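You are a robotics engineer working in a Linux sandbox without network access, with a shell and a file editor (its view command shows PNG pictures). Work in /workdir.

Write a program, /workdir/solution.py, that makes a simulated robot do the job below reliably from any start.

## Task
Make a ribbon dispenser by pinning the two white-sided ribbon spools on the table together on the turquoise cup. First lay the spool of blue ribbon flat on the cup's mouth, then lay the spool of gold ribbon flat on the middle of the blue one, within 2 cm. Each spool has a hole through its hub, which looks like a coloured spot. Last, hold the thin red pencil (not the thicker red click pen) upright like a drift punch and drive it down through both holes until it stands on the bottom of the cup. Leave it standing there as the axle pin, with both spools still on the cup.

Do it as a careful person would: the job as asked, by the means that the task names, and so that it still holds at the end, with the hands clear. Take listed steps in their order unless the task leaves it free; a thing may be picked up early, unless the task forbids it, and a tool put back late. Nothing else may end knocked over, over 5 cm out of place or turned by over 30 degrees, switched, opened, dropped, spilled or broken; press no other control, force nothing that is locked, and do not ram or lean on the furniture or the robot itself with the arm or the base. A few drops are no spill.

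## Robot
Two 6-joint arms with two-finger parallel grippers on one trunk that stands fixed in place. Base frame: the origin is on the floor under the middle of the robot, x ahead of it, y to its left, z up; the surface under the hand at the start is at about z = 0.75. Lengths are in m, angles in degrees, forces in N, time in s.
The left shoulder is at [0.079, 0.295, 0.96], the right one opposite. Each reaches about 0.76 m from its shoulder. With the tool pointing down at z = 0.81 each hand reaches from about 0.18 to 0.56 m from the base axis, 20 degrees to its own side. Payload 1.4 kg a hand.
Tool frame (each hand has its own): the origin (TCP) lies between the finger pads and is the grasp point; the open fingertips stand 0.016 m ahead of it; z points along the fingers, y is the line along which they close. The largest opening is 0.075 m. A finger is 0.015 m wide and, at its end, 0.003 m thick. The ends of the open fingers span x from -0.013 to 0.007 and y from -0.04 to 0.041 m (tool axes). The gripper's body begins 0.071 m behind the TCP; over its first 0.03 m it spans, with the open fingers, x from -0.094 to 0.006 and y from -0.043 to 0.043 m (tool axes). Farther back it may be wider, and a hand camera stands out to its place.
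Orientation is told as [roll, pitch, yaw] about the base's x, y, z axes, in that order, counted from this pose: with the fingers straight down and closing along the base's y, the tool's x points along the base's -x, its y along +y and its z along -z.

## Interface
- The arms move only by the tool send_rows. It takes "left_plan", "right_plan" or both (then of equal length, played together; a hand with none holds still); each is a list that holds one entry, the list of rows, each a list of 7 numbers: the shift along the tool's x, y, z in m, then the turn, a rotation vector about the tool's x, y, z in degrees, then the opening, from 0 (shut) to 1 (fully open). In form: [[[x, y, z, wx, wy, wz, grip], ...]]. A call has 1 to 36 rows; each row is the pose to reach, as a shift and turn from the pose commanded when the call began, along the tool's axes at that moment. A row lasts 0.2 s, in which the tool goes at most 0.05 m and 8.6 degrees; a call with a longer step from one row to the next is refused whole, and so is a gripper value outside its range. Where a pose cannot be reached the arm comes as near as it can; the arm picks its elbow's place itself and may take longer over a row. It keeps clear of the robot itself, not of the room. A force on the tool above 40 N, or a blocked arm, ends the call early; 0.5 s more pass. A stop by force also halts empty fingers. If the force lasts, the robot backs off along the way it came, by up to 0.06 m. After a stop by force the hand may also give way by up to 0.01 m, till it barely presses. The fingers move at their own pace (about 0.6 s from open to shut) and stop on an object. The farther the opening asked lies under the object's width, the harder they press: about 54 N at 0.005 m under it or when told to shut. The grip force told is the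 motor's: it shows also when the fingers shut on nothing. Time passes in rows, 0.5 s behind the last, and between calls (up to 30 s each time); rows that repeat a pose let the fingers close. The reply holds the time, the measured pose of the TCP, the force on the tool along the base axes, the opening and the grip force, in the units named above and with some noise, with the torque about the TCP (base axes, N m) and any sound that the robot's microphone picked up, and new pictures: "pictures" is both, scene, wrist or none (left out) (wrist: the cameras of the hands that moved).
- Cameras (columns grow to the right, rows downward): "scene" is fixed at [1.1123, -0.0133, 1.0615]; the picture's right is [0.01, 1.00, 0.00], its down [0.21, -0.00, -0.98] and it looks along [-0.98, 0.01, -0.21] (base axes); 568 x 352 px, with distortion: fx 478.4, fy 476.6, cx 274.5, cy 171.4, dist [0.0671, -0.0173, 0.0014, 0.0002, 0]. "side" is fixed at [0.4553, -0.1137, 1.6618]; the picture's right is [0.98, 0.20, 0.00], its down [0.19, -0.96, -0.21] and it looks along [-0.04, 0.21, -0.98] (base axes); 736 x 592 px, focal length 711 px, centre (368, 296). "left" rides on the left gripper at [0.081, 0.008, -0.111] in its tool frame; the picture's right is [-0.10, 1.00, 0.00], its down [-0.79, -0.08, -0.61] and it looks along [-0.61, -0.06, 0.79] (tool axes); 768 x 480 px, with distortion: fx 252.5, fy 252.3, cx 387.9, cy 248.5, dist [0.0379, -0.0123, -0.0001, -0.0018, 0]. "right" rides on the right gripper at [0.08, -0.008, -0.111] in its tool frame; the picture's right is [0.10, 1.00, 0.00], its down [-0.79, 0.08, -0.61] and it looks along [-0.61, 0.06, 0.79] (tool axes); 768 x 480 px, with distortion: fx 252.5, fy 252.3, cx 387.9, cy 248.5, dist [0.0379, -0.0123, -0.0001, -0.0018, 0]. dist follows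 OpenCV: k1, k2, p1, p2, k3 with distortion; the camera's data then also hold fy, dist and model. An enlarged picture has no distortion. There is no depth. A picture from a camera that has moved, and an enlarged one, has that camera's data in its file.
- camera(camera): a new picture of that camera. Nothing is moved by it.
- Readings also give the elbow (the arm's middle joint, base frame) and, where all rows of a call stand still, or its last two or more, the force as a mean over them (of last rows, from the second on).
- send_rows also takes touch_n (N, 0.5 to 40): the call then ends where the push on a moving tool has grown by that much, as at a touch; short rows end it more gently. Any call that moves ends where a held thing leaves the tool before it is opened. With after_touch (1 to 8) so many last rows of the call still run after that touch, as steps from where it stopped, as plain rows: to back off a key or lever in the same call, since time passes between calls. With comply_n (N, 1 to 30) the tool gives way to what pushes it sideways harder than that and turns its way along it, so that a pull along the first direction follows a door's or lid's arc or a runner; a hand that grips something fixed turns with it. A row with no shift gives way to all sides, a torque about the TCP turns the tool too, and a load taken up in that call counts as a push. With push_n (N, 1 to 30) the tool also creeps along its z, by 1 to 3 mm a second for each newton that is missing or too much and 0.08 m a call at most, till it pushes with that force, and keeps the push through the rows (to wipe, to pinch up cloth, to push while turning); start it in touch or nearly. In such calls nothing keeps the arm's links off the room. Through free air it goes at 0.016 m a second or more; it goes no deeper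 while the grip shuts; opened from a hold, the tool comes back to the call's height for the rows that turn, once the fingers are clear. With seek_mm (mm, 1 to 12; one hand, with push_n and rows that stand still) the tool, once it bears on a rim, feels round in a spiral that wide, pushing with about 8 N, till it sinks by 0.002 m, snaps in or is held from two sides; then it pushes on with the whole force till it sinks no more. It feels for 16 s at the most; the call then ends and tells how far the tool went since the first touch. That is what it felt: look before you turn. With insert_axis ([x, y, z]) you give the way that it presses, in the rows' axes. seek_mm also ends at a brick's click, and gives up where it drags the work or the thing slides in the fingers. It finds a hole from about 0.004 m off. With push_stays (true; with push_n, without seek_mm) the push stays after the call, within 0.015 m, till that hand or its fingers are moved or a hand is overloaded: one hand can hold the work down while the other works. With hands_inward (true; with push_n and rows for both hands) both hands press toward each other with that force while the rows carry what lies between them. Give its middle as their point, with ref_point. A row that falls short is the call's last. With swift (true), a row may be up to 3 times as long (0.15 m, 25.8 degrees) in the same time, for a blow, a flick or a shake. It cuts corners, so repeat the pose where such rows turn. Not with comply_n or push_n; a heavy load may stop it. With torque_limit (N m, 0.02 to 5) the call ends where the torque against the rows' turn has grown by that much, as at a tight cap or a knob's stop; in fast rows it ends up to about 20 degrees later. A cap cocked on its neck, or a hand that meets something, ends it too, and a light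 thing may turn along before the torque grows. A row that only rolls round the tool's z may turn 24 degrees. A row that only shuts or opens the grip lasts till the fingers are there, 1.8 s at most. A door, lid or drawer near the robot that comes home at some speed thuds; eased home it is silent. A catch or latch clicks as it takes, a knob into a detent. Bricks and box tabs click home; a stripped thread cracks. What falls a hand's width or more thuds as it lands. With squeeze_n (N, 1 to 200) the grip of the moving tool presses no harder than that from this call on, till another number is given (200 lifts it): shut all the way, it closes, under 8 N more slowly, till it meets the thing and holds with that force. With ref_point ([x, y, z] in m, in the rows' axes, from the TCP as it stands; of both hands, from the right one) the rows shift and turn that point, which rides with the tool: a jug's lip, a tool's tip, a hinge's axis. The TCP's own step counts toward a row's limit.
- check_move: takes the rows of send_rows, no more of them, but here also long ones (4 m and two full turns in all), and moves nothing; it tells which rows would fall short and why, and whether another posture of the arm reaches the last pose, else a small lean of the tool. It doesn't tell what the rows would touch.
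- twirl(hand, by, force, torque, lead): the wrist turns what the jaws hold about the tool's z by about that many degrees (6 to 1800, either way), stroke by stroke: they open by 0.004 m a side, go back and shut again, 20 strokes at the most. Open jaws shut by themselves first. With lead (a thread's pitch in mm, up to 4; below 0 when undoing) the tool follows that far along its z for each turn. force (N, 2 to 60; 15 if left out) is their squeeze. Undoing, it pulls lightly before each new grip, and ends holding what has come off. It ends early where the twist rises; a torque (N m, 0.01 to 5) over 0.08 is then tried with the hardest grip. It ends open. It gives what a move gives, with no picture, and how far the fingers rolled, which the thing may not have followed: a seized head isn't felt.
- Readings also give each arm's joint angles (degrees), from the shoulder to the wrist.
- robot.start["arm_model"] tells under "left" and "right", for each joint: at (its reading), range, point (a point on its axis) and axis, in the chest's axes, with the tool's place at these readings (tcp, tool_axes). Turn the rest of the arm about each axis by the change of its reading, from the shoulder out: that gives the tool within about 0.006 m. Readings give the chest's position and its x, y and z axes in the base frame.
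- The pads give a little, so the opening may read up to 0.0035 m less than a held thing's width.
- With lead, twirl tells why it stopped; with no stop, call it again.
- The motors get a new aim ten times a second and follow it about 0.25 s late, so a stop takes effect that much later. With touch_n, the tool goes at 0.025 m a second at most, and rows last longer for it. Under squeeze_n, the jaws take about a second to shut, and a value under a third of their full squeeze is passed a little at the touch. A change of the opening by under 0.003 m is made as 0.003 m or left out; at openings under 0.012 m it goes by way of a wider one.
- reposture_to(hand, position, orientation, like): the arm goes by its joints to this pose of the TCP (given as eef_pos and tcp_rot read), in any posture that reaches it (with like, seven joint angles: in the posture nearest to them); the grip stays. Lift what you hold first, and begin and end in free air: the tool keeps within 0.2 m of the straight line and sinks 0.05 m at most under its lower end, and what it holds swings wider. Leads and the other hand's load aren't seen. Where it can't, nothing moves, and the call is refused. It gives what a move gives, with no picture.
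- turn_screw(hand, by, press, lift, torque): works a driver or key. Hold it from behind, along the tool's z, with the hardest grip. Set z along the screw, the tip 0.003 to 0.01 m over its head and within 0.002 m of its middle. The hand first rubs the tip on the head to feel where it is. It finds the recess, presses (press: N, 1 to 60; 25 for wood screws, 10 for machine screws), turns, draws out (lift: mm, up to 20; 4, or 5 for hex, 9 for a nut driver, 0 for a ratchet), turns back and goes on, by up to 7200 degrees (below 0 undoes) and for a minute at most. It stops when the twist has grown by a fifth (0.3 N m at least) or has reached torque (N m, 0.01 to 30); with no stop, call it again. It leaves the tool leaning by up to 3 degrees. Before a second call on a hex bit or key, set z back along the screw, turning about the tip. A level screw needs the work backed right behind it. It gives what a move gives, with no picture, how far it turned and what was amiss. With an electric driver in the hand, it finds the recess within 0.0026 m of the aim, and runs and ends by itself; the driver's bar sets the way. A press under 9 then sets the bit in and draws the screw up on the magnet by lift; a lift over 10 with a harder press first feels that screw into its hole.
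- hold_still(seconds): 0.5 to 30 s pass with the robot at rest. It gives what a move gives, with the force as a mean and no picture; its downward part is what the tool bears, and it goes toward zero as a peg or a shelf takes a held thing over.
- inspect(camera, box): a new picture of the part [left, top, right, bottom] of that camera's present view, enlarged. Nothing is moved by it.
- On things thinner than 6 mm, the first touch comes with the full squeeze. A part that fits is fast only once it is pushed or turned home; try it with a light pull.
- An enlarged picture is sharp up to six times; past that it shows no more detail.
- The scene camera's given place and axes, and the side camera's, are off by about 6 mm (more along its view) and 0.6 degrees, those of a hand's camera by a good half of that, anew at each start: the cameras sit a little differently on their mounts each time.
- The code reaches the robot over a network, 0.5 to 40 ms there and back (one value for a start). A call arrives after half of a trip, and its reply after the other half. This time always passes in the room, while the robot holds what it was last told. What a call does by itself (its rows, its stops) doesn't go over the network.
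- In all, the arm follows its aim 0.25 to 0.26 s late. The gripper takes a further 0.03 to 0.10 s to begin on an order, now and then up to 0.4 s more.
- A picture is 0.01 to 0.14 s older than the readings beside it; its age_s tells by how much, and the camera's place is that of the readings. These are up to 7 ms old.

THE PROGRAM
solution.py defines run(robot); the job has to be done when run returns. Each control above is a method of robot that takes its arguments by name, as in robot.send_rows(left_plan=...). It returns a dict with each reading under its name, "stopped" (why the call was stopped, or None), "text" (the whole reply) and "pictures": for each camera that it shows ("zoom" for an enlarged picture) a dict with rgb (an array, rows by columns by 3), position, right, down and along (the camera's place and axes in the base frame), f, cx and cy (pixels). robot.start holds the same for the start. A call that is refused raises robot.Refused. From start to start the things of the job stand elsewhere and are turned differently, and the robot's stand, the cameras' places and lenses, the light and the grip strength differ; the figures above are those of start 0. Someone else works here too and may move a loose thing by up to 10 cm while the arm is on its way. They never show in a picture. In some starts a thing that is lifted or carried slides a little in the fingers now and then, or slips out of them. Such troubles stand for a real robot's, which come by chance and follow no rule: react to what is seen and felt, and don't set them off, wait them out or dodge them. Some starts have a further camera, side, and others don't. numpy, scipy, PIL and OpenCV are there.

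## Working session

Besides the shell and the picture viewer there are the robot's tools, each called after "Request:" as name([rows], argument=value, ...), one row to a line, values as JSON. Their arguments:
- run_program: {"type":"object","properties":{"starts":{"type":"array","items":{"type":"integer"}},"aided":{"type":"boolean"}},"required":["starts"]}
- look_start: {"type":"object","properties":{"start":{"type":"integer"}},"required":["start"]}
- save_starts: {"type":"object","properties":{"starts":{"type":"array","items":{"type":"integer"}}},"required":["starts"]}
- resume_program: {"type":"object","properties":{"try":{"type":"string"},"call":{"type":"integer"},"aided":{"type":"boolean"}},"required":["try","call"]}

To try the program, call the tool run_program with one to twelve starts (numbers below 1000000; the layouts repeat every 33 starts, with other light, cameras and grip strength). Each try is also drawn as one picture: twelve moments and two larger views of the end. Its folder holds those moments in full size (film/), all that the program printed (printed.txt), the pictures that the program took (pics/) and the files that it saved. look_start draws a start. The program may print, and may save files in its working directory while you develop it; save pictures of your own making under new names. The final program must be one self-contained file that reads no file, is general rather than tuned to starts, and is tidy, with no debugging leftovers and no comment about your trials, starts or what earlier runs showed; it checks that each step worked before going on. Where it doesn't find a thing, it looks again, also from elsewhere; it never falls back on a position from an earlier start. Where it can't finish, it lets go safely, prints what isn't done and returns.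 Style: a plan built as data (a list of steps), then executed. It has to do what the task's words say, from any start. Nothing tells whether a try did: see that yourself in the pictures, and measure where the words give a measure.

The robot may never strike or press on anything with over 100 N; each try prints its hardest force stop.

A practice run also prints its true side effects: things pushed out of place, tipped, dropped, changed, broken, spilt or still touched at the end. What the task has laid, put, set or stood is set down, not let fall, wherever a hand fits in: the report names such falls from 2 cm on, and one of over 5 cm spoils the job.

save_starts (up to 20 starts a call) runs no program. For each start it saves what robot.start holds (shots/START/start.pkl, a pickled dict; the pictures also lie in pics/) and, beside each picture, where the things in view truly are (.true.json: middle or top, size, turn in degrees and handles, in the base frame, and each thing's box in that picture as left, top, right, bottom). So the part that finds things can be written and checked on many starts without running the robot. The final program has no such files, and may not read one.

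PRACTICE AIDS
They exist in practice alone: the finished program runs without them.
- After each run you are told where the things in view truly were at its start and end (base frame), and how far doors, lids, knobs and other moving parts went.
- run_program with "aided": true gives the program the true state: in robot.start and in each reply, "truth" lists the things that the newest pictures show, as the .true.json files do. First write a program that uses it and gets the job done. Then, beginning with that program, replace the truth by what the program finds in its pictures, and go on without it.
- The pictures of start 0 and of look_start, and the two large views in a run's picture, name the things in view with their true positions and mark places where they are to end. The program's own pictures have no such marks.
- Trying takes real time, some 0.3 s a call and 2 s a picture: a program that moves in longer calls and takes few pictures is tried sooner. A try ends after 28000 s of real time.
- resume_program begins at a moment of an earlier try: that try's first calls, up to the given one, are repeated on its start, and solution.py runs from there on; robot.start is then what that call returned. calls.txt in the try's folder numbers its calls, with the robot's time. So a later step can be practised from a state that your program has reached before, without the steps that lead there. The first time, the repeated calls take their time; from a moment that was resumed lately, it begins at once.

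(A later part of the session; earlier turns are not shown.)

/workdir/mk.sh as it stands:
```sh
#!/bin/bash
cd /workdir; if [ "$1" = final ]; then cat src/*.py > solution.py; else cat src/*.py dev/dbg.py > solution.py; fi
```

```bash
cd /workdir && cat src/g_job.py
```

```text
# ---------------------------------------------------------------- looking, taking and putting down

# Poses of the left hand as (position, heading, lean); the right hand's are their mirror images.
PARK = ((.33, .36, 1.02), 0, 20)
VIEWPOINTS = [((.36, .27, 1.02), -22, 15), ((.42, .05, 1.02), -12, 26), ((.50, .17, 1.02), -32, 32)]
FURTHER_VIEWPOINTS = [((.31, .14, .99), -50, 10), ((.36, .34, 1.), 30, 18), ((.44, .05, 1.), -70, 35),
                      ((.54, .22, 1.), 15, 38)]
SQUEEZE = 30
GAP_WHEN_HOLDING = {'blue': (.058, .073), 'gold': (.058, .073), 'pencil': (.003, .0105)}


class Job:
    """The two hands, and what they can do with any of the things."""

    def __init__(self, robot):
        self.robot = robot
        self.hands = [Hand(robot, side) for side in ('right', 'left')]
        self.table = Table(self.hands)
        self.things = self.table.things
        self.unsure, self.glimpsed = set(NAMES), set()
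        self.missed_from = {name: [] for name in NAMES}
        self.cup_in_scene = None
        self.mapped = False
        self.move = None

    def held(self):
        return {hand.load.name for hand in self.hands if hand.load}

    def other(self, hand):
        return self.hands[hand is self.hands[0]]

    def go_to_viewpoint(self, hand, viewpoint):
        (x, y, z), heading, lean = viewpoint
        mirror = 1 if hand.side == 'left' else -1
        position = np.array([x, mirror * y, z])
        if np.linalg.norm(hand.pose()[0] - position) > .04:
            travel(self.table, hand, position, leaning(mirror * heading, lean), .03)

    def park(self, hand):
        hand.back_off()
        self.go_to_viewpoint(hand, PARK)

    def recognise(self, hand, view, name, sighted):
        """A spool or the cup in a view, about where it was or else where it was sighted beyond doubt; or None.

        Also returns whether it is plainly gone from its place.
        """
        known = self.things.get(name)
        shown = self.table.shown(view, name, known) if known else 0
        in_place = shown > .35 and fit_body(view, BODIES[name], known, .006, .008, 1.5)
        fits = [in_place] if in_place and in_place.quality > GOOD_FIT else []
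        if sighted and self.table.shown(view, name, sighted) > .7:
            clearly = sighted.quality > .66 and self.table.in_order(hand, name, sighted)
            expected = known and np.linalg.norm(sighted.at - known.at) < .03
            if clearly or expected or name in self.unsure and sighted.quality > GOOD_FIT:
                fits.append(sighted)
        is_gone = not fits and shown > .6 and in_place.quality < .55 * shown
        return max(fits, key=lambda fit: fit.quality, default=None), is_gone

    def look(self, hand):
        """Take in all that a hand's camera shows.

        Returns the view, the joint readings that go with it, and the names of what should show in it but does not.
        """
        view, q = hand.view()
        if hand.load:
            view.hide(outline(hand.load.name, hand.in_world(hand.load.held)))
        sighted, found, missing, passed = {**find_cup(view), **find_spools(view)}, {}, set(), self.held()
        for name in ('gold', 'blue', 'cup'):
            if name in passed:
                continue
            known = self.things.get(name)
            thing, is_gone = self.recognise(hand, view, name, sighted.get(name))
            if thing:
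                if name != 'cup' and (not known or abs(thing.at[2] - known.at[2]) > .018 * self.table.slack(hand)):
                    self.assume_pile(name, thing)
                found[name] = thing
                self.glimpsed |= {name, *under(self.things, name)}
                if self.table.in_order(hand, name, thing):
                    self.unsure -= {name, *under(self.things, name)}
            elif is_gone:
                missing.add(name)
            if thing or name not in self.unsure:
                passed.update(under(self.things, name))
        self.table.note(hand, q, view, found)
        pencil = {} if 'pencil' in self.held() else find_pencil(view)
        if not pencil and 'pencil' in self.unsure and 'gold' in found and under(self.things, 'gold'):
            pencil = find_standing_pencil(view, self.things['gold'].at)
        self.things.update(pencil)
        self.unsure -= set(pencil)
        return view, q, missing

    def assume_pile(self, name, top):
        """A spool up on the cup hides what is under it: that is taken to be in line until it is measured."""
        height = top.at[2] - TABLE_Z - CUP_H
        pile = [name, *(spool for spool in RIBBON_R if spool != name and height > 1.5 * SPOOL_H), 'cup']
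        for index, each in enumerate(pile if height > .005 else [name]):
            self.table.forget(each)
            self.things[each] = Thing(top.at - index * SPOOL_H * UP, UP, 0)

    def scene_view(self):
        return View(self.robot.camera(camera='scene')['pictures']['scene'])

    def cup_has_left(self):
        """Whether the scene camera shows the cup in a new place, and another one than is believed."""
        cup = find_cup(self.scene_view()).get('cup')
        if not cup or cup.quality < .72 or 'cup' not in self.things:
            return False
        before, self.cup_in_scene = self.cup_in_scene, cup
        is_new = not before or level_distance(cup.at, before.at) > .02
        return is_new and level_distance(cup.at, self.things['cup'].at) > .035

    def check(self, hand):
        """Look again, for somebody may have moved something; returns the view."""
        view, _, missing = self.look(hand)
        self.doubt(hand, missing | ({'cup', *piled_with(self.things, 'cup')} if self.cup_has_left() else set()))
        return view

    def doubt(self, hand, names):
        """Call for a search for things that are not in their place, unless they were missed from here before."""
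        here = hand.pose()[0]
        for name in names:
            if all(np.linalg.norm(here - there) > .025 for there in self.missed_from[name]):
                self.missed_from[name].append(here)
                self.unsure.add(name)
        if self.unsure:
            raise Replan('looking again for: ' + ', '.join(sorted(self.unsure)))

    def survey(self):
        """Look from one viewpoint after the other until everything is found."""
        shots, self.glimpsed = [], set()
        for viewpoints in (VIEWPOINTS, FURTHER_VIEWPOINTS):
            for hand in sorted(self.hands, key=lambda hand: hand.load is not None):
                for viewpoint in viewpoints:
                    if self.unsure or not self.mapped:
                        self.park(self.other(hand))
                        self.go_to_viewpoint(hand, viewpoint)
                        shots.append((hand, *self.look(hand)[:2]))
            if not self.mapped:
                for hand, view, q in shots:
                    view.origin, view.axes = hand.camera_pose(q)
                self.table.map_clutter([(view, .007) for _, view, _ in shots] + [(self.scene_view(), .018)])
                self.mapped = True
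        for name in self.unsure - self.glimpsed:
            self.table.forget(name)
        self.unsure = set()

    def measure(self, hand, names, calibrate=False):
        """Measure spools or the cup, the topmost first, in one enlarged picture."""
        held = hand.load and hand.load.name
        guesses = {name: hand.in_world(hand.load.held) if name == held else self.things[name] for name in names}
        view, q = hand.view(np.concatenate([outline(name, guess) + shift for name, guess in guesses.items()
                                            for shift in ring(0, .006, 4)]))
        found = {}
        for name, guess in guesses.items():
            found[name] = fit_body(view, BODIES[name], guess, .004, .007, 1.5)
            if found[name].quality < .42:
                raise Setback(f'the {name} is not where it should be')
            view.hide(outline(name, found[name]))
        if held in found:
            hand.load = hand.load._replace(held=hand.in_tool(found.pop(held)))
        if calibrate:
            self.table.note(hand, q, view, found)
        else:
            self.table.update(found)

    def pose_for(self, grip, thing, direction, back=0., up=0.):
        """The tool's pose with a thing so gripped, or that far back and up from it."""
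        _, axes = hand_pose(grip, thing.at, direction)
        axes = turn_between(axes @ grip.held.axis, thing.axis) @ axes
        return thing.at - axes @ grip.held.at - back * along(direction + grip.turn) + up * UP, axes

    def look_before_taking(self, move, expected):
        """See that the thing is still where the move was planned for, with room about it."""
        name, direction = move.grip.name, move.take_direction
        view = self.check(move.hand)
        thing = self.things[name]
        if name == 'pencil':
            refined = refine_pencil(view, thing)
            if not refined:
                self.doubt(move.hand, {name})
            thing = self.things[name] = refined or thing
            direction = direction_of(thing)
        score, = rate(self.table, move.hand, move.grip, thing.at, np.array([direction]), under(self.things, name),
                      slack=move.slack + .003)
        in_place = np.linalg.norm(thing.at - expected.at) < .025 and angle_between(thing.axis, expected.axis) < 15
        if not in_place or np.isinf(score):
            raise Replan(f'things about the {name} are not as they were')

    def close_on(self, hand, grip):
        hand.grip(0, squeeze_n=SQUEEZE)
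        hand.load = grip
        self.check_hold(hand)
        hand.way_out = [lifted(self.table, hand, .04, [grip.name, *under(self.things, grip.name)])]
        self.table.forget(grip.name)

    def holds(self, hand):
        return hand.load and GAP_WHEN_HOLDING[hand.load.name][0] < hand.gap() < GAP_WHEN_HOLDING[hand.load.name][1]

    def check_hold(self, hand):
        if not self.holds(hand):
            raise Setback(f'the {hand.load.name} is not in the {hand.side} hand')

    def let_go(self, hand, opening):
        self.things[hand.load.name] = hand.in_world(hand.load.held)
        hand.load = None
        hand.grip(opening)

    def take(self, move):
        (self.take_pencil if move.grip.name == 'pencil' else self.take_spool)(move)
        move.hand.back_off()
        self.check_hold(move.hand)

    def take_spool(self, move):
        """Slide the open fingers in from behind, for they are barely wider than the spool."""
        hand, grip, name = move.hand, move.grip, move.grip.name
        expected = self.things[name]

        def pose(back, up):
            return self.pose_for(grip, self.things[name], move.take_direction, back, up)

        travel(self.table, hand, *pose(.06, .12))
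        self.look_before_taking(move, expected)
        hand.settle(*pose(.045, .05), within=.004, step=.015, tries=2)
        self.look_before_taking(move, expected)
        self.measure(hand, [name], calibrate=True)
        hand.way_out = [pose(.04, .04)]
        for _ in range(3):
            hand.settle(*pose(.04, 0))
            self.measure(hand, [name])
            hand.settle(*pose(0, 0), within=.0015, tries=3)
            self.measure(hand, [name])
            if np.linalg.norm(hand.in_tool(self.things[name]).at - grip.held.at) < .004:
                self.close_on(hand, grip._replace(held=hand.in_tool(self.things[name])))
                return
        raise Setback(f'the {name} spool does not come between the fingers')

    def take_pencil(self, move):
        hand, grip = move.hand, move.grip
        expected = self.things['pencil']

        def pose(back, up):
            return self.pose_for(grip, self.things['pencil'], direction_of(self.things['pencil']), back, up)

        travel(self.table, hand, *pose(.06, .13))
        self.look_before_taking(move, expected)
        hand.opening = grip.opening
        for up in (.05, .018):
            hand.settle(*pose(0, up), within=.002, step=.015, tries=3)
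            hand.way_out = [pose(0, .05)]
            picture, q = hand.take(outline('pencil', self.things['pencil']))
            pencil = refine_pencil(View(picture, hand.camera_pose(q)), self.things['pencil'])
            if pencil is None and up > .02:
                raise Setback('the pencil is not where it should be')
            self.things['pencil'] = pencil or self.things['pencil']
        hand.touch_down(*pose(0, 0))
        self.close_on(hand, grip)

    def drag_spool(self, move):
        """Slide a spool that cannot be gripped to a better spot, with the tips of the shut fingers."""
        hand, grip, name = move.hand, move.grip, move.grip.name
        expected = self.things[name]

        def pose(at, back, up):
            return self.pose_for(grip, Thing(at, UP), move.take_direction, back, up)

        hand.opening = grip.opening
        travel(self.table, hand, *pose(expected.at, .06, .13))
        self.look_before_taking(move, expected)
        hand.settle(*pose(expected.at, .02, .07), within=.004, step=.015, tries=2)
        self.look_before_taking(move, expected)
        self.measure(hand, [name], calibrate=True)
        start = self.things[name].at
        hand.way_out = [pose(start, 0, .03)]
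        hand.settle(*pose(start, 0, .025), within=.002, tries=2)
        self.measure(hand, [name])
        start = self.things[name].at
        hand.settle(*pose(start, 0, .01))
        for at in polyline([start, np.r_[move.spot[:2], start[2]]], .025):
            hand.way_out = [pose(at, 0, .03), pose(at, .02, .07)]
            hand.nudge(*pose(at, 0, 0))
        self.table.forget(name)
        self.things[name] = Thing(move.spot, UP)
        self.unsure.add(name)
        hand.back_off()
        hand.grip(FULL_OPENING)

    def put_down(self, hand, spot, direction):
        """Set what a hand holds down on the mat."""
        is_pencil = hand.load.name == 'pencil'
        there = Thing(spot, -along(direction) if is_pencil else UP)
        travel(self.table, hand, *self.pose_for(hand.load, there, direction, up=.035))
        if not is_pencil:
            self.measure(hand, [hand.load.name])
        self.check_hold(hand)
        hand.way_out = [self.pose_for(hand.load, there, direction, 0 if is_pencil else .03, .04)]
        hand.touch_down(*self.pose_for(hand.load, there, direction))
        self.let_go(hand, hand.load.opening)
        hand.back_off()

    def put_anywhere(self, hand):
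        """Set what a hand holds down on the nearest free spot."""
        spots, free = free_spots(self.table, hand.load.name)
        scores = spot_scores(self.table, hand, hand.load, spots, free)
        scores = np.minimum(scores, 1.3) + scores / 20 - level_distance(spots, hand.pose()[0])[:, None]
        if not np.isfinite(scores).any():
            raise Setback(f'no room to put the {hand.load.name} down')
        spot, direction = np.unravel_index(scores.argmax(), scores.shape)
        self.put_down(hand, spots[spot], DIRECTIONS[direction])

    def empty_hands(self):
        for hand in self.hands:
            if hand.load:
                self.park(self.other(hand))
                self.put_anywhere(hand)

    def fetch(self, name, goal, supports=()):
        """Take a thing for its goal and return the move; None if something had to be put down on the table first."""
        if self.held():
            if self.held() == {name} and goal is not None and self.move and self.move.spot is None:
                self.park(self.other(self.move.hand))
                return self.move
            self.empty_hands()
            return None
        move = self.move = choose_move(self.table, name, goal, supports)
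        self.park(self.other(move.hand))
        if move.grip.opening == 0:
            self.drag_spool(move)
            return None
        if move.hand.opening != FULL_OPENING:
            move.hand.grip(FULL_OPENING)
        self.take(move)
        if move.spot is None:
            return move
        self.put_down(move.hand, move.spot, move.put_direction)
        return None

    def recover(self):
        """After a setback: back off, look for everything anew and free the hands."""
        if self.move:
            self.table.failed_grips[self.move.hand, self.move.grip.name, self.move.grip.lean, self.move.grip.turn] += 1
            self.move = None
        for hand in self.hands:
            if hand.opening == 0 and not self.holds(hand):
                hand.load = None
                hand.grip(FULL_OPENING)
            hand.back_off()
        self.unsure = set(NAMES) - self.held()
        self.survey()
        self.empty_hands()
```

```bash
cd /workdir && cat src/h_steps.py; cat dev/dbg.py; cat dev/ev.sh
```

```text
# ---------------------------------------------------------------- the steps of the job

# What a watching hand may choose from: its distances from the pile, its leans, and its swings to the side.
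WATCHING = (.1, .14, .19), (45, 32), (-25, 0, 25)


def choose_direction(job, hand, goal, supports):
    """The hand's best direction for bringing what it holds to a goal."""
    upright = hand.load.name == 'pencil'
    for slack in SLACKS:
        scores = rate(job.table, hand, job.move.grip, goal, DIRECTIONS, supports, upright, slack)
        if np.isfinite(scores).any():
            return DIRECTIONS[(scores + .1 * (DIRECTIONS == job.move.put_direction)).argmax()]
    raise Setback(f'no room to bring the {hand.load.name} to its place')


def hover_over(job, hand, support):
    """Bring the held spool over its support and see that this is still there; returns the hand's direction."""
    goal = job.things[support].at + SPOOL_H * UP
    direction = choose_direction(job, hand, goal, ('cup', support))
    travel(job.table, hand, *job.pose_for(hand.load, Thing(goal, UP), direction, up=.035))
    job.check_hold(hand)
    job.check(hand)
    if level_distance(job.things[support].at, goal) > .02:
        raise Replan(f'the {support} is not where it was')
    return direction


def lay_spool(job, name, support):
    things = job.things
    for other in RIBBON_R:
        if other not in (name, support) and other in things and {name, support} & set(under(things, other)):
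            job.fetch(other, None)
            return
    move = job.fetch(name, things[support].at + SPOOL_H * UP, ('cup', support))
    if move is None:
        return
    hand = move.hand
    direction = hover_over(job, hand, support)
    job.measure(hand, [name, support], calibrate=True)

    def pose(back, up):
        return job.pose_for(grip, Thing(things[support].at + SPOOL_H * UP, UP), direction, back, up)

    for _ in range(4):
        for up in (.008, 0):
            grip = hand.load
            hand.way_out = [pose(0, .035)]
            hand.settle(*pose(0, up), within=.001 if up else .002, tries=4 if up else 2)
            job.check_hold(hand)
            job.measure(hand, [name, support])
        miss = hand.in_world(hand.load.held).at - things[support].at - SPOOL_H * UP
        if np.hypot(*miss[:2]) < .003 and miss[2] < .003:
            break
    else:
        raise Setback(f'the {name} spool does not come to lie on the {support}')
    hand.way_out = [pose(.025, .025), pose(.045, .05)]
    job.let_go(hand, FULL_OPENING)
    hand.back_off()
    job.measure(hand, [name, support])


def watching_poses(job, watcher, course):
    """Two poses from which the free hand sees the pencil while the other goes through a course of joint angles.

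    The first looks well across the scene camera's line of sight, the second across the first one's.
    """
    hub, driver = job.things['gold'].at, job.other(watcher)
    direction, distance, lean, swing = (values.ravel() for values in np.meshgrid(DIRECTIONS, *WATCHING))
    positions, axes = hub - distance[:, None] * along(direction) + .095 * UP, leaning(direction + swing, lean)
    q, eyes = watcher.solve(positions, axes), positions + axes @ watcher.mount[0]
    scores = np.minimum(joint_room(q), 25) / 100 - 2 * distance - np.abs(swing) / 400 + lean / 200
    usable = joint_room(q) > 4
    usable[usable] = job.table.clearance(watcher, q[usable], FULL_OPENING) > .015
    for driving in course:
        usable[usable] = job.table.between_arms(watcher, q[usable], driving) > .02
        centres, radii, low = driver.balls(driving, driver.gap(), None)
        for height in (0, min(driver.pose(driving)[0][2] - hub[2] - .02, .09)):
            sights = np.linspace(hub + height * UP, eyes[usable], 20)[..., None, :]
            usable[usable] = (np.linalg.norm(sights - centres[~low], axis=-1) - radii[~low]).min((0, 2)) > .004
    if not usable.any():
        raise Setback('the pile cannot be watched')
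    chosen, eye = [], job.robot.start['pictures']['scene']['position']
    for _ in range(2):
        across = np.abs(np.sin(np.radians(heading_of(hub - eyes) - heading_of(hub - eye))))
        best = np.where(usable, scores + 1.5 * np.minimum(across, .85), -np.inf).argmax()
        chosen.append((positions[best], axes[best]))
        eye = eyes[best]
    return chosen


def sight_shaft(view, hub):
    """The camera's place and the ends of the red shaft, all counted from the gold hub as this picture shows it."""
    gold = fit_body(view, BODIES['gold'], Thing(hub, UP), .008, .008, 1)
    shaft = upright_shaft(view, gold.at, .025) if gold.quality > .45 else None
    return shaft and np.array([view.origin, *shaft]) - gold.at


def locate_shaft(job, watcher, poses):
    """The lower and upper end of the red shaft, counted from the gold hub, by crossing two views of it."""
    hub = job.things['gold'].at
    region = np.concatenate([ring(hub + height * UP, .05, 8) for height in (-.03, .12)])
    sights = []
    for eye in ('hand', 'scene', 'hand from elsewhere'):
        if eye == 'scene':
            box = box_around(View(job.robot.start['pictures']['scene']), region, 6)
            view = View(job.robot.inspect(camera='scene', box=box)['pictures']['zoom'])
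        else:
            if eye != 'hand':
                poses.reverse()
                travel(job.table, watcher, *poses[0])
            picture, q = watcher.take(region)
            view = View(picture, watcher.camera_pose(q))
        sights += [sight for sight in [sight_shaft(view, hub)] if sight is not None]
        if len(sights) < 2:
            continue
        eyes, lows, highs = np.moveaxis(sights, 1, 0)
        normals = unit(np.cross(lows - eyes, highs - eyes))
        if np.linalg.svd(normals[:, :2])[1].min() > .35:
            heights = np.array([0, .1])
            places = np.linalg.lstsq(normals[:, :2], np.sum(normals * eyes, 1)[:, None] - normals[:, 2:] * heights,
                                     rcond=None)[0]
            foot, head = np.c_[places.T, heights]
            return [crossing(foot, unit(head - foot), eyes[0], unit(end - eyes[0])) for end in (lows[0], highs[0])]
    raise Setback('the pencil cannot be made out over the spools')


def crossing(point, direction, eye, ray):
    """The point of a line that a ray comes nearest to."""
    return point + direction * np.linalg.lstsq(np.c_[direction, -ray], eye - point, rcond=None)[0][0]


def watch_pile(job, watcher, course):
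    """Bring the free hand to where it sees the pile well, and measure the pile."""
    hub = job.things['gold'].at
    poses = watching_poses(job, watcher, course)
    travel(job.table, watcher, *poses[0])
    job.check(watcher)
    if level_distance(job.things['gold'].at, hub) > .02:
        raise Replan('the pile is not where it was')
    job.measure(watcher, ['gold', 'blue', 'cup'])
    if not (lies_on(job.things, 'gold', 'blue') and lies_on(job.things, 'blue', 'cup')):
        raise Setback('the spools do not lie in line on the cup')
    return poses


def drive_pencil(job, name, support):
    things = job.things
    if name in things and things[name].axis[2] < -.5:
        raise Setback('the pencil stands up, but not on the bottom of the cup')
    move = job.fetch(name, np.r_[things[support].at[:2], PENCIL_IN_CUP])
    if move is None:
        return
    hand, watcher, held = move.hand, job.other(move.hand), move.grip.held
    hub = things[support].at
    direction = choose_direction(job, hand, np.r_[hub[:2], PENCIL_IN_CUP], ())
    floor = -(CUP_H + 2 * SPOOL_H - CUP_FLOOR)

    def pose(tip_height):
        axes = hand_pose(move.grip, hub, direction, upright=True)[1]
        axes = turn_between(axes @ held.axis, -UP) @ axes
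        return hub + (tip_height + PENCIL_LENGTH) * UP - axes @ held.at, axes

    travel(job.table, hand, *pose(.035))
    job.check_hold(hand)
    poses = watch_pile(job, watcher, [hand.solve(*pose(height)) for height in (.035, -.035, -.08, floor)])
    between_holes = (things['blue'].at - things[support].at) * [.5, .5, 0]
    height = .035
    for next_height in (.01, -.035, -.08, floor + .012):
        for within in (.0015, .002, .003, .0035, .004):
            job.check_hold(hand)
            low, high = locate_shaft(job, watcher, poses)
            down, believed = unit(low - high), hand.in_world(held)
            gripped = believed.at + PENCIL_CAP * believed.axis
            over_hub = low + down * (gripped[2] - hub[2] - low[2]) / down[2]
            hub = gripped - over_hub + between_holes
            tip = low + (PENCIL_LENGTH - PENCIL_CAP - PENCIL_PAINT) * down
            length = np.linalg.norm(tip - over_hub) if height > 0 else PENCIL_LENGTH - PENCIL_CAP
            if length < PENCIL_LENGTH - PENCIL_CAP - .011:
                raise Setback('the pencil is held too far from its end to reach the bottom')
            held = hand.in_tool(Thing(gripped + (length - PENCIL_LENGTH) * down, down))
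            hand.load = hand.load._replace(held=held)
            at_hole = low - down * low[2] / down[2]
            if level_distance(at_hole, between_holes) < within and angle_between(down, -UP) < 800 * within:
                break
            hand.settle(*pose(height))
        else:
            raise Setback('the pencil does not come into line with the holes')
        hand.way_out = [pose(.035)]
        for height in np.linspace(height, next_height, int((height - next_height) / .012) + 2)[1:]:
            if hand.nudge(*pose(height)) > .006:
                raise Setback('the pencil meets something on its way down')
    if not hand.touch_down(*pose(floor), beyond=.011):
        raise Setback('the pencil does not reach the bottom of the cup')
    job.check_hold(hand)
    position, axes = hand.pose()
    hand.way_out = [(position - .07 * along(direction) + .01 * UP, axes)]
    job.let_go(hand, .04)
    hand.back_off()
    job.measure(watcher, ['gold', 'blue', 'cup'])
    job.unsure.add(name)
    job.check(watcher)


def lies_on(things, name, support):
    """Whether a spool lies flat on its support, and until it is pinned also near enough its middle for that."""
    if name not in things or support not in things:
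        return False
    spool, base = things[name], things[support]
    within = .018 if stands_in(things, 'pencil', 'gold') else .014 if support == 'cup' else .009
    return (level_distance(spool.at, base.at) < within and abs(spool.at[2] - base.at[2] - SPOOL_H) < .008
            and angle_between(spool.axis, UP) < 6)


def stands_in(things, name, support):
    if name not in things or support not in things or things[name].axis[2] > -.9:
        return False
    pencil, hub = things[name], things[support].at
    at_hub = pencil.at + pencil.axis * (hub[2] - pencil.at[2]) / pencil.axis[2]
    sticking_out = PENCIL_LENGTH + CUP_FLOOR - CUP_H - 2 * SPOOL_H
    return level_distance(at_hub, hub) < HUB_R and abs(pencil.at[2] - hub[2] - sticking_out) < .015


# ---------------------------------------------------------------- the plan

Step = namedtuple('Step', 'title action is_done thing support')

PLAN = [Step('lay the blue spool on the cup', lay_spool, lies_on, 'blue', 'cup'),
        Step('lay the gold spool on the blue one', lay_spool, lies_on, 'gold', 'blue'),
        Step('drive the pencil down through both hubs', drive_pencil, stands_in, 'pencil', 'gold')]
MOST_ROUNDS, MOST_SETBACKS = 40, 4


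def run(robot):
    job = Job(robot)

    def steps_left():
        return [step for step in PLAN if not step.is_done(job.things, step.thing, step.support)]

    setbacks, upset = 0, False
    for _ in range(MOST_ROUNDS):
        try:
            if upset:
                job.recover()
                upset = False
            job.survey()
            if not steps_left() or setbacks >= MOST_SETBACKS:
                break
            step = steps_left()[0]
            if not {step.thing, step.support} <= {*job.things, *job.held()}:
                raise Setback(f'cannot find all that is needed to {step.title}')
            step.action(job, step.thing, step.support)
        except Replan as change:
            print(change)
        except (Setback, robot.Refused) as trouble:
            print(trouble)
            setbacks, upset = setbacks + 1, True
            if setbacks > MOST_SETBACKS + 1:
                break
    for clear_away in (job.empty_hands, *(partial(job.park, hand) for hand in job.hands)):
        try:
            clear_away()
        except (Setback, robot.Refused) as trouble:
            print(trouble)
    for step in steps_left():
        print('Not done:', step.title)


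# ======== development logging (not part of the final program)
import pickle as _pk, os as _os
np.set_printoptions(precision=1,suppress=True,linewidth=170)
_F=open('trace.txt','w');_J=[];_T={};_LOG=[];_N=[0]
_NAMES={'blue ribbon spool':'blue','gold ribbon spool':'gold','brush water cup':'cup','pencil':'pencil'}
def _p(*a):
    print('%6.1f'%max(h.reply['time_s'] for h in _J[0].hands),'#%d'%_N[0],*a,file=_F,flush=True)
def _i(v): return str(np.round(np.array(v)*1e3).astype(int).tolist()).replace(' ','')
def _t(t): return f"{t.at*1e3} tilt {np.degrees(t.axis[:2])} q{t.quality:.2f}"
def _tr(*names): return ' '.join(f"TRUE {n} {_i(_T[n]['centre'])} y{_T[n]['yaw']:.0f} t{_T[n].get('tilt')}" for n in names if n in _T)
class _Rob:
    def __init__(s,r): s.r=r; s.Refused=r.Refused; s.start=r.start; s.see(r.start)
    def see(s,rep):
        tr=rep.get('truth') or []
        if isinstance(tr,dict): tr=tr.get('things',tr)
        for x in tr:
            if isinstance(x,dict) and x.get('name') in _NAMES:
                k=_NAMES[x['name']]
                if k in _T and _J and not any(h.load and h.load.name==k for h in _J[0].hands) and np.linalg.norm(np.subtract(x['centre'],_T[k]['centre']))>.004: _p('!! MOVED',k,_i(_T[k]['centre']),_i(x['centre']))
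                _T[k]=x
    def __getattr__(s,n):
        def f(**k):
            _N[0]+=1; rep=getattr(s.r,n)(**k); s.see(rep)
            if rep.get('stopped') and _J: _p('STOP',rep['stopped'])
            return rep
        return f
_run=run
def run(robot):
    try: _run(_Rob(robot))
    finally: _pk.dump(_LOG,open('log.pkl','wb'))
def _wrap(owner,name,after):
    get,put=(owner.__getitem__,owner.__setitem__) if isinstance(owner,dict) else (lambda n:getattr(owner,n),lambda n,v:setattr(owner,n,v))
    try: f=get(name)
    except (KeyError,AttributeError): return
    def g(*a,**k):
        try: r=f(*a,**k)
        except Exception as e:
            if _J: _p(name,'raised',repr(e)[:150])
            raise
        try: after(r,*a,**k)
        except Exception as e: print('dbg',name,repr(e),file=_F)
        return r
    put(name,g)
_wrap(Job,'__init__',lambda r,j,robot:_J.append(j))
_wrap(Job,'look',lambda r,j,h:_p('look',h.side,*[k+_i(v.at) for k,v in j.things.items()],'unsure' if j.unsure else '',*j.unsure,'off',h.offset))
_wrap(Job,'measure',lambda r,j,h,names,*x,**k:_p('measure',h.side,*[n+(' HELD '+_t(h.in_world(h.load.held))+f' tool {h.load.held.at*1e3} gap {h.gap()}' if h.load and h.load.name==n else ' '+_t(j.things[n])) for n in names],_tr(*names)))
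_wrap(Job,'close_on',lambda r,j,h,g:_p('closed',g.name,h.gap(),h.reply[h.side+'_grasp_force']))
_wrap(Job,'let_go',lambda r,j,h,*o,**k:_p('let go'))
_wrap(Hand,'nudge',lambda r,h,p,a:_p('  nudge',_i(p),'err',(h.pose()[0]-p)*1e3,'F',h.reply[h.side+'_force']))
_wrap(Hand,'settle',lambda r,h,p,a,*x,**k:_p('  settle',_i(p),'err',(h.pose()[0]-p)*1e3,'%.1f'%np.linalg.norm(rotvec(a.T@h.pose()[1]))))
_wrap(Hand,'take',lambda r,h,around=None:_LOG.append(dict(call=_N[0],side=h.side,q=r[1],offset=h.offset.copy(),mount=h.mount,zoom=around is not None,gap=h.gap(),truth=dict(_T),load=h.load and (h.load.name,tuple(h.load.held)),things={k:tuple(v) for k,v in (_J[0].things if _J else {}).items()},position=r[0]['position'])))
_wrap(globals(),'choose_move',lambda m,t,n,*a:_p('MOVE',n,'%.2f'%m.score,m.hand.side,'lean',m.grip.lean,'turn',m.grip.turn,'take %.0f'%m.take_direction,'spot',None if m.spot is None else _i(m.spot),'put',m.put_direction))
_wrap(globals(),'travel',lambda r,t,h,p,a,*x:_p('  travel',h.side,_i(p),'err',(h.pose()[0]-p)*1e3))
_wrap(globals(),'locate_shaft',lambda r,j,w,d,**k:_p('shaft',r[0]*1e3,r[1]*1e3,_tr('pencil','gold')))
_wrap(globals(),'refine_pencil',lambda r,v,p:_p('pencil',r and _t(r),_tr('pencil')))
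_S=[]
_wrap(Job,'look',lambda r,j,h:_S.append((h.side,np.uint8(np.clip(r[0].rgb,0,255)),r[1])) if not j.mapped else r[2] and _p('  missing',*r[2]))
_wrap(Job,'cup_has_left',lambda r,j:r and _p('  cup has left',_i(j.cup_in_scene.at)))
def _save(r,t,views):
    _pk.dump(dict(shots=_S,hands={h.side:(h.offset,h.mount) for h in t.hands},things={k:tuple(v) for k,v in t.things.items()},scene=dict(t.hands[0].robot.start['pictures']['scene'],rgb=np.uint8(views[-1][0].rgb)),
      lens={h.side:{k:v for k,v in h.robot.start['pictures'][h.side].items() if k!='rgb'} for h in t.hands},clutter=t.to_clutter,mat=t.mat),open('survey.pkl','wb'))
_wrap(Table,'map_clutter',_save)
#!/bin/bash
# key events of runs
for d in "$@"; do echo "== $d"; grep -E 'MOVE|raised|STOP|missing|cup has left' $d/trace.txt | cut -c1-140; done
```

```bash
cd /workdir && ./mk.sh && ls runs | tail -12 && cat runs/021_start41/trace.txt | cut -c1-220 | tail -70
```

```text
019_start36
019_start37
019_start38
019_start39
019_start40
019_start41
019_start42
019_start44
020_start15
020_start38
021_start38
021_start41
  73.0 #47 measure right blue [379.8 110.8 780.6] tilt [ 0.3 -0.3] q0.86 TRUE blue [372,97,768] y-23 t0
  79.6 #51   settle [346,82,777] err [0.3 0.  0.8] 0.2
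  79.6 #52 measure right blue [380.4 112.  780.5] tilt [ 0.3 -0.3] q0.87 TRUE blue [372,97,768] y-23 t0
  83.8 #55   settle [377,109,777] err [ 0.7 -2.1 -0.8] 0.4
  83.8 #56 measure right blue [379.6 111.4 781.1] tilt [ 0.3 -0.3] q0.79 TRUE blue [373,96,768] y-23 t0
  86.3 #57 closed blue 0.0657 26.3
  89.5 #59   settle [377,107,816] err [-0.4 -0.8 -2.6] 0.3
  93.5 #60   travel right [424,-28,895] err [-1.2 -0.4  2.1]
  93.5 #61 look right cup[427,-24,841] pencil[512,-10,760] gold[616,49,780]  off [ 1.4 -0.4 -0.5 -3.6  1.5 -1.1]
  93.5 #63 measure right blue HELD [426.9 -25.7 903. ] tilt [-0.1  0. ] q0.70 tool [-6.9 -1.2 -2. ] gap 0.0657 cup [426.6 -23.6 841.5] tilt [ 0.3 -0.3] q0.82 TRUE blue [414,-40,891] y-24 t0 TRUE cup [415,-38,799] y-90 t0
  98.1 #66   settle [422,-26,868] err [ 0.1 -0.8 -0.6] 0.2
  98.1 #67 measure right blue HELD [426.5 -24.5 873. ] tilt [0.  0.2] q0.69 tool [-6.8 -1.2 -2.1] gap 0.0657 cup [426.4 -22.2 841.4] tilt [ 0.2 -0.3] q0.85 TRUE blue [414,-41,861] y-25 t0 TRUE cup [415,-38,799] y-90 t0
  99.5 #68   settle [422,-24,860] err [-0.3 -0.6 -0.2] 0.1
  99.5 #69 measure right blue HELD [426.2 -22.9 865.4] tilt [-0.1  0. ] q0.69 tool [-6.9 -1.3 -2.2] gap 0.0657 cup [425.8 -21.5 841. ] tilt [ 0.2 -0.3] q0.95 TRUE blue [415,-40,853] y-25 t0 TRUE cup [415,-38,799] y-90 t0
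 101.8 #70 let go
 105.0 #72   settle [402,-40,885] err [-0.4 -0.6 -1.2] 0.5
 106.7 #73   settle [387,-52,910] err [ 0.1 -1.6  0.1] 0.2
 106.7 #74 measure right blue [427.4 -26.2 865. ] tilt [ 0.2 -0.3] q0.76 cup [427.1 -24.  840.5] tilt [ 0.2 -0.2] q0.96 TRUE blue [415,-40,853] y-25 t0 TRUE cup [415,-38,799] y-90 t0
 106.7 #74 MOVE DRAG gold left 55 -20.0 [560,60,780]
 111.5 #75   travel right [330,-360,1020] err [-0.6  1.9  2.5]
 117.3 #76   travel left [552,73,918] err [ 0.2  1.5 -0.9]
 117.3 #77 look left cup[427,-24,840] pencil[512,-10,760] gold[616,49,781] blue[427,-26,865]  off [ 1.   0.2 -0.5  1.5  4.3 -0.7]
 121.4 #80   settle [590,59,858] err [ 0.1  0.3 -0.7] 0.2
 121.4 #81 look left cup[427,-24,840] pencil[511,-20,760] gold[616,51,781] blue[427,-26,865]  off [ 1.   0.2 -0.5  1.6  4.3 -0.8]
 121.4 #83 measure left gold [615.7  51.5 780.8] tilt [0.  0.1] q0.87 TRUE gold [607,28,768] y91 t0
 124.2 #84   settle [608,54,813] err [ 0.2 -0.3  1.2] 0.4
 124.2 #85 measure left gold [615.6  52.6 780.6] tilt [0. 0.] q0.86 TRUE gold [607,28,768] y91 t0
 129.2 #89   settle [608,55,798] err [-0.2  0.1 -0.4] 0.2
 130.8 #90   nudge [608,55,788] err [-1.7 -0.9 -1. ] F [-1.0, 0.6, 2.3]
 130.8 #91 !! MOVED gold [607,28,768] [600,30,768]
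 132.9 #91   nudge [589,58,788] err [ 4.  -1.2  3. ] F [5.9, -1.5, -1.9]
 132.9 #92 !! MOVED gold [600,30,768] [589,32,768]
 134.8 #92   nudge [571,60,788] err [ 6.  -2.8  5.6] F [4.7, -1.8, -1.4]
 134.8 #93 !! MOVED gold [589,32,768] [584,32,768]
 137.0 #93   nudge [552,63,788] err [ 7.7 -3.6  6.6] F [4.2, -1.7, -1.7]
 138.7 #94   settle [552,63,818] err [ 2.   0.1 -1.5] 0.2
 141.0 #95   settle [534,70,858] err [ 0.8 -0.9  1.9] 0.6
 148.2 #97   travel left [330,360,1020] err [-3.7 -0.6  2.8]
 150.3 #98   travel right [360,-270,1020] err [-2.9 -0.6 -1.3]
 150.3 #99 look right cup[423,-23,840] pencil[508,-18,760] blue[424,-26,865] gold[560,60,780] unsure gold off [ 1.4 -0.5 -0.5 -3.7  1.8 -0.9]
 153.9 #100   travel right [420,-50,1020] err [ 3.8  2.8 -0.4]
 153.9 #101 look right cup[424,-24,841] pencil[510,-21,760] blue[424,-26,866] gold[591,52,780]  off [ 1.5 -0.5 -0.5 -3.6  1.7 -1.1]
 153.9 #101 MOVE gold 1.66 left lean 32 turn 0 take -30 spot None put -40.0
 158.8 #102   travel right [330,-360,1020] err [-0.9 -1.1  0.3]
 164.6 #103   travel left [535,84,896] err [-3.3  1.7 -2.7]
 164.6 #104 look left cup[425,-25,841] pencil[510,-21,760] blue[425,-27,866] gold[592,52,779]  off [ 0.9  0.2 -0.5  1.6  4.3 -0.9]
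 167.8 #106   settle [549,77,825] err [ 1.9 -1.5 -0.8] 0.2
 167.8 #107 look left cup[425,-25,841] pencil[510,-22,760] blue[425,-27,866] gold[592,54,780]  off [ 0.9  0.2 -0.5  1.6  4.3 -0.9]
 167.8 #109 measure left gold [591.8  54.7 780.4] tilt [ 0.  -0.1] q0.85 TRUE gold [584,32,768] y92 t0
 175.3 #114   settle [553,77,776] err [-0.   0.6  0.2] 0.3
 175.3 #115 measure left gold [591.9  54.9 780.5] tilt [ 0.  -0.1] q0.85 TRUE gold [584,32,768] y92 t0
 179.6 #118   settle [588,57,777] err [-0.2  0.  -1.4] 0.2
 179.6 #119 measure left gold [591.5  52.2 781.9] tilt [-0.1 -0.1] q0.83 TRUE gold [585,32,768] y93 t0
 181.8 #120 closed gold 0.0683 28.0
 184.9 #122   settle [587,58,815] err [-1.5  0.3 -2.5] 0.4
 189.4 #123   travel left [422,-21,918] err [0.9 0.6 1. ]
 189.4 #124 look left cup[424,-24,843] pencil[510,-22,760] blue[424,-26,868]  off [ 0.9  0.2 -0.5  1.6  4.3 -0.9]
 189.4 #126 measure left gold HELD [427.8 -25.8 924.3] tilt [ 0.  -0.1] q0.70 tool [-9.3 -1.1 -1.3] gap 0.0683 blue [424.5 -26.2 867.3] tilt [-0.   0.2] q0.76 TRUE gold [418,-39,911] y82 t0 TRUE blue [415,-40,853] y-25 t
 194.4 #129   settle [420,-21,893] err [-0.2  0.  -0.9] 0.3
 194.4 #130 measure left gold HELD [424.1 -25.2 898.4] tilt [ 0.2 -0.2] q0.74 tool [-8.6 -0.5 -1.8] gap 0.0683 blue [424.4 -26.2 866.5] tilt [0.1 0.1] q0.79 TRUE gold [414,-39,885] y83 t0 TRUE blue [415,-40,853] y-25 t0
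 196.8 #132   settle [420,-22,884] err [0.6 0.3 0.4] 0.1
 196.8 #133 measure left gold HELD [424.4 -26.  891.1] tilt [-0.  0.] q0.70 tool [-8.4 -0.9 -2.3] gap 0.0683 blue [424.4 -26.  867.2] tilt [-0.1  0.2] q0.80 TRUE gold [415,-40,877] y83 t0 TRUE blue [415,-40,853] y-25 t0
 199.0 #134 let go
 201.0 #135   settle [401,-6,910] err [-0.2 -2.5  2.5] 0.6
 202.5 #136   settle [385,7,935] err [-0.9  0.2  0.4] 0.4
 202.5 #137 measure left gold [425.2 -25.  890.9] tilt [0.1 0.1] q0.78 blue [425.3 -25.2 867. ] tilt [-0.2  0.2] q0.77 TRUE gold [415,-40,877] y83 t0 TRUE blue [415,-40,853] y-25 t0
 207.0 #138   travel left [330,360,1020] err [-1.6 -0.9  0.2]
 209.2 #139   travel right [360,-270,1020] err [3.3 0.5 0.1]
 209.2 #140 look right cup[425,-22,840] pencil[509,-18,760] blue[425,-25,865] gold[424,-25,889]  off [ 1.5 -0.4 -0.5 -3.7  1.8 -1. ]
 212.1 #141   travel right [330,-360,1020] err [ 1.  -0.2 -0.2]
```

```bash
cd /workdir && cat dev/sim.py
```

```text
# kinematic dry run of the whole program with perfect perception; usage: sim.py SEED0 SEED1
import sys; __a=sys.argv; sys.argv=['x']
exec(open('/workdir/dev/t21.py').read())
import io,contextlib,copy
RUNS=sorted(glob.glob('/workdir/runs/01[468]_start*/survey.pkl')); RUNS={int(os.path.dirname(r).split('start')[1])%33:os.path.dirname(r) for r in RUNS}
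RUNS.pop(0,None);RUNS.pop(3,None);RUNS.pop(4,None);RUNS.pop(5,None);EXTRA={k:f'/workdir/runs/019_start{k+33}' for k in (0,1,3,4,5)}
_W={}
_Job=Job
def episode(seed,layout=None,put={}):
    global Job
    rng=np.random.default_rng(seed); s=sorted(RUNS)[seed%len(RUNS)] if layout is None else layout; Job=_Job
    if s not in _W: _W[s]=true_job({**RUNS,**EXTRA}[s])[1]
    job=copy.deepcopy(_W[s]); job.robot.Refused=KeyError; job.mapped=True; job.unsure=set(); th=job.things; t=job.table
    who=['blue','gold','cup','pencil'][rng.choice(4,p=[.3,.3,.3,.1])]; where=None
    if seed>=len(RUNS):
      for _ in range(100):
        new=th[who]._replace(at=th[who].at+rng.uniform(.05,.095)*along(rng.uniform(0,360))); pts=outline(who,new) if who!="pencil" else np.linspace(new.at,new.at+.172*new.axis,12)
        if t.room_at(pts,[who]).min()>.012 and t.on_mat(new.at[None])[0] and new.at[0]<.71:
            if who=='gold' or who=='pencil' or 1: th[who]=new; where=new.at
            break
    for k,xy in put.items(): th[k]=th[k]._replace(at=np.r_[xy,th[k].at[2]])
    low=[1,None]; log=[]
    def place(h,q):
        p,A=forward(h.side,q); h.reply=dict(h.reply); h.reply[h.side+'_eef_pos']=p; h.reply[h.side+'_tcp_rot']=Rotation.from_matrix(A@FINGERS_DOWN).as_euler('xyz',degrees=True); h.aim=q
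    for h in job.hands:
        def follow(waypoints,step=.03,in_free_air=True,h=h):
            a=h.read_joints()
            if step>=.02:
                q=np.concatenate([np.linspace(x,y,20) for x,y in zip([a,*waypoints],waypoints)])
                c=np.minimum(t.clearance(h,q,h.gap(),h.load),t.between_arms(h,q)).min()
                if c<low[0]: low[:]=c,(h.side,h.load and h.load.name,len(log))
            place(h,waypoints[-1]); log.append(h.side)
        def grip(o,h=h,**k):
            h.opening=o; h.reply=dict(h.reply); h.reply[h.side+'_finger_gap']=o if o else 0. if job.move.grip.opening==0 else (.0065 if job.move.grip.name=='pencil' else .068)
        def touch(p,A,beyond=.01,h=h): h.settle(p+.005*UP,A); h.settle(p,A); return True
        h.follow,h.grip,h.touch_down,h.take=follow,grip,touch,lambda around=None,h=h:(job.robot.start['pictures'][h.side],h.read_joints())
    def look(h): job.unsure.clear(); return None,None,set()
    job.look=look; job.cup_has_left=lambda:False; job.measure=lambda *a,**k:None
    G=globals(); G['refine_pencil']=lambda v,p:p
    def shaft(job,w,poses):
        d=job.other(w); p=d.in_world(d.load.held); hub=job.things['gold'].at
        eye=w.camera_pose()[0]; log.append(abs(np.sin(np.radians(heading_of(hub-eye)-heading_of(hub-job.robot.start['pictures']['scene']['position'])))))
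        return p.at+(PENCIL_CAP+PENCIL_PAINT)*p.axis-hub,p.at+PENCIL_CAP*p.axis-hub
    G['locate_shaft']=shaft; Job=lambda r:job
    moves=[]
    def cm(*a):
        m=_cm(*a); moves.append(f"{'DRAG%d'%m.grip.lean*(m.grip.opening==0)}{a[1][0]}{m.hand.side[0].upper()}{m.score:.1f}{'' if m.spot is None else '>'}{'!'*int(m.slack>0)}{'!'*int(m.slack>.005)}"); return m
    G['choose_move']=cm
    out=io.StringIO()
    with contextlib.redirect_stdout(out): run(job.robot)
    msgs=list(dict.fromkeys(out.getvalue().splitlines())); across=[x for x in log if not isinstance(x,str)]
    print(seed,'L%d'%s,who if where is not None else '-',where is not None and (where[:2]*1e3).round().astype(int).tolist(),'FAIL' if any('Not done' in m for m in msgs) else 'ok','clear %.0f'%(low[0]*1e3),low[1] if low[0]<.003 else '','across %.2f'%min(across,default=0),*moves,[m for m in msgs if 'Not done' not in m] or '',flush=True)
    return job
_cm=choose_move
if __a[0].endswith('sim.py'):
  for seed in (range(int(__a[1]),int(__a[2])) if __a[1]!='=' else map(int,__a[2:])): episode(seed)
```

```bash
cd /workdir && export OMP_NUM_THREADS=1 && (python3 -W ignore dev/sim.py 15 85 > /tmp/mc_a.txt 2>&1 & python3 -W ignore dev/sim.py 85 155 > /tmp/mc_b.txt 2>&1; wait); cat /tmp/mc_a.txt /tmp/mc_b.txt | wc -l; cat /tmp/mc_a.txt /tmp/mc_b.txt | grep -E "FAIL|DRAG|\['|!|clear -|Error" | cut -c1-230
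```

```text
140
19 L9 gold [549, 241] ok clear 21  across 0.91 bL1.7 DRAG55gL0.3> gL1.4 pR0.8> pR1.2 
21 L11 cup [611, -185] ok clear -3 ('right', None, 32) across 0.40 bR1.7 gL1.0> gR1.6 pR0.0>! pR1.4 
28 L18 cup [470, -130] FAIL clear 30  across 0.00 bR1.7 gL1.5 ['no hand has room to move the pencil']
39 L14 gold [669, 231] ok clear 15  across 0.94 bR1.7 DRAG48gL0.6> gL1.2 pR0.7> pR1.4 
58 L18 gold [613, 202] ok clear 16  across 0.85 bR1.7 DRAG30gL0.8> gL1.4 pR0.5> pL1.1 
77 L7 cup [482, 53] ok clear 22  across 0.95 bR1.7 DRAG55gR-0.1>! gR1.1 pR1.1 
84 L14 cup [563, 89] ok clear 10  across 0.87 bL1.7 DRAG48gL0.0>!! gL0.9 pR0.7> pR1.4 
92 L7 cup [542, -7] ok clear 16  across 0.92 bR1.7 DRAG30gL1.0> gL1.4 pR1.1> pR1.5 
96 L11 cup [697, -66] FAIL clear 32  across 0.00 bR0.4! ['no hand has room to move the gold']
100 L15 cup [481, 75] ok clear 26  across 0.99 DRAG48bR0.8> bR1.3 gR1.2 pR1.1> pR1.4 
107 L7 cup [526, 60] FAIL clear 26  across 0.00 bL1.7 ['no hand has room to move the gold']
114 L14 cup [498, 23] ok clear 7  across 0.95 bL1.7 DRAG40gL0.8> gL1.4 pR0.6> pR1.1 
122 L7 cup [569, -4] ok clear 27  across 0.91 bR1.6 DRAG30gL1.0> gR1.5 pR1.1> pR1.4 
133 L18 pencil [578, -88] FAIL clear 27  across 0.00 bR1.7 gL1.7 ['no hand has room to move the pencil']
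140 L10 cup [516, -68] ok clear -5 ('right', None, 23) across 0.99 bR1.7 gL1.5 pR0.6 
141 L11 cup [622, -195] ok clear 2 ('right', None, 32) across 0.54 bR1.7 gL1.0> gR1.6 pR0.1> pR1.4 pR1.3 ['the pile cannot be watched']
144 L14 cup [534, 50] ok clear 19  across 0.86 bL1.7 DRAG30gL0.5> gL1.1 pR0.7> pR1.4 
145 L15 cup [489, 80] ok clear 27  across 0.96 DRAG40bR0.9> bR1.3 gR1.2 pR1.1> pR1.4 
148 L18 cup [456, -116] FAIL clear 31  across 0.00 bR1.7 gL1.6 ['no hand has room to move the pencil']
154 L9 gold [592, 268] ok clear 14  across 0.91 bL1.7 DRAG20gL1.0> gL1.5 pR0.8> pR1.2 
```

```bash
cd /workdir && cat dev/t21.py dev/t23.py; ls runs | grep -E "start18|start51"; ls shots/18 shots/18/* | head -20
```

```text
# feasibility map for taking the gold spool, with the blue one on the cup
import sys; __argv=sys.argv; sys.argv=sys.argv[:1]
exec(open('/workdir/dev/t17.py').read())
def true_job(d):
    s,S,job=rebuilt(d); T=alltruth(s%33)
    for h in job.hands: h.offset=np.zeros(6)
    for k,n in {'blue':'blue ribbon spool','gold':'gold ribbon spool','cup':'brush water cup','pencil':'pencil'}.items():
        c=np.array(T[n]['centre'],float)
        job.things[k]=Thing(c-.086*along(T[n]['yaw']),along(T[n]['yaw'])) if k=='pencil' else Thing(np.r_[c[:2],TABLE_Z+(CUP_H if k=='cup' else SPOOL_H)],UP)
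    return s,job
if __argv[0].endswith('t21.py'):
  for s in range(20):
    T=alltruth(s); print(s,*[(n[:5],(np.array(T[n]['centre'][:2])*1e3).round().astype(int).tolist()) for n in ('brush water cup','blue ribbon spool','gold ribbon spool','pencil','winter mini album') if n in T])
  s,job=true_job(__argv[1]); th=job.things; th['blue']=Thing(th['cup'].at+SPOOL_H*UP,UP)
  ys=np.arange(-.15,.25,.02); print('    ',*['%3d'%round(y*100) for y in ys])
  for x in np.arange(.5,.77,.02):
    row=[]
    for y in ys:
        th['gold']=Thing(np.array([x,y,TABLE_Z+SPOOL_H]),UP); c='  .'
        if job.table.room_at(th['gold'].at[None],['gold'])[0]<.04: c='  #'
        else:
          for i,slack in enumerate(SLACKS):
            o=options(job.table,spool_grips('gold'),th['gold'].at,DIRECTIONS,(),slack)
            if o: k=max(o,key=lambda k:o[k][0]); c=' '+k[0].side[0]+str(i); break
        row.append(c)
    print('%.2f'%x,*row)
import sys; __b=sys.argv; sys.argv=['x']
exec(open('/workdir/dev/sim.py').read())
for seed in map(int,__b[1:]):
  job=episode(seed); th=job.things; p=th['pencil']; print('  pencil',p.at*1e3,direction_of(p),'cup',th['cup'].at*1e3)
  goal=np.r_[th['gold'].at[:2],PENCIL_IN_CUP]
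  print('  puts',{(k[0].side,k[1]):(round(v[0],2),v[1]) for k,v in options(job.table,DRIVING_GRIPS,goal,DIRECTIONS,(),0,True).items()})
  for hand in job.hands:
   for turn in (0,180):
    for lean in (-30,-15,0,15,30,45):
      out=[]
      for place in (.03,.06,.086,.115,.14):
        grip=pencil_grip(lean,place,turn); d=direction_of(p)
        P,A=hand_pose(grip,p.at,d); q=np.array([hand.solve(P-b*along(d+turn)+u*UP,A) for b,u in PENCIL_APPROACH]); room=joint_room(q).min(1) if 0 else joint_room(q)
        if room[:2].min()>0:
            ok=room>-5; c,r,low=hand.balls(q[ok],PENCIL_OPENING,None); cl=job.table.room_at(c,['pencil'])-r
            i=np.unravel_index(cl.argmin(),cl.shape); out.append('%d:%.0f,%.0f/%.0f@%d,%d'%(place*1e3,room[:2].min(),room.min(),cl.min()*1e3,i[0],i[1]-len(r)))
      if out: print('   ',hand.side,turn,lean,*out)
018_start18
shots/18/start.pkl

shots/18:
pics
start.pkl

shots/18/pics:
000_left.json
000_left.png
000_left.true.json
000_right.json
000_right.png
000_right.true.json
000_scene.json
000_scene.png
000_scene.true.json
000_side.json
000_side.png
000_side.true.json
```

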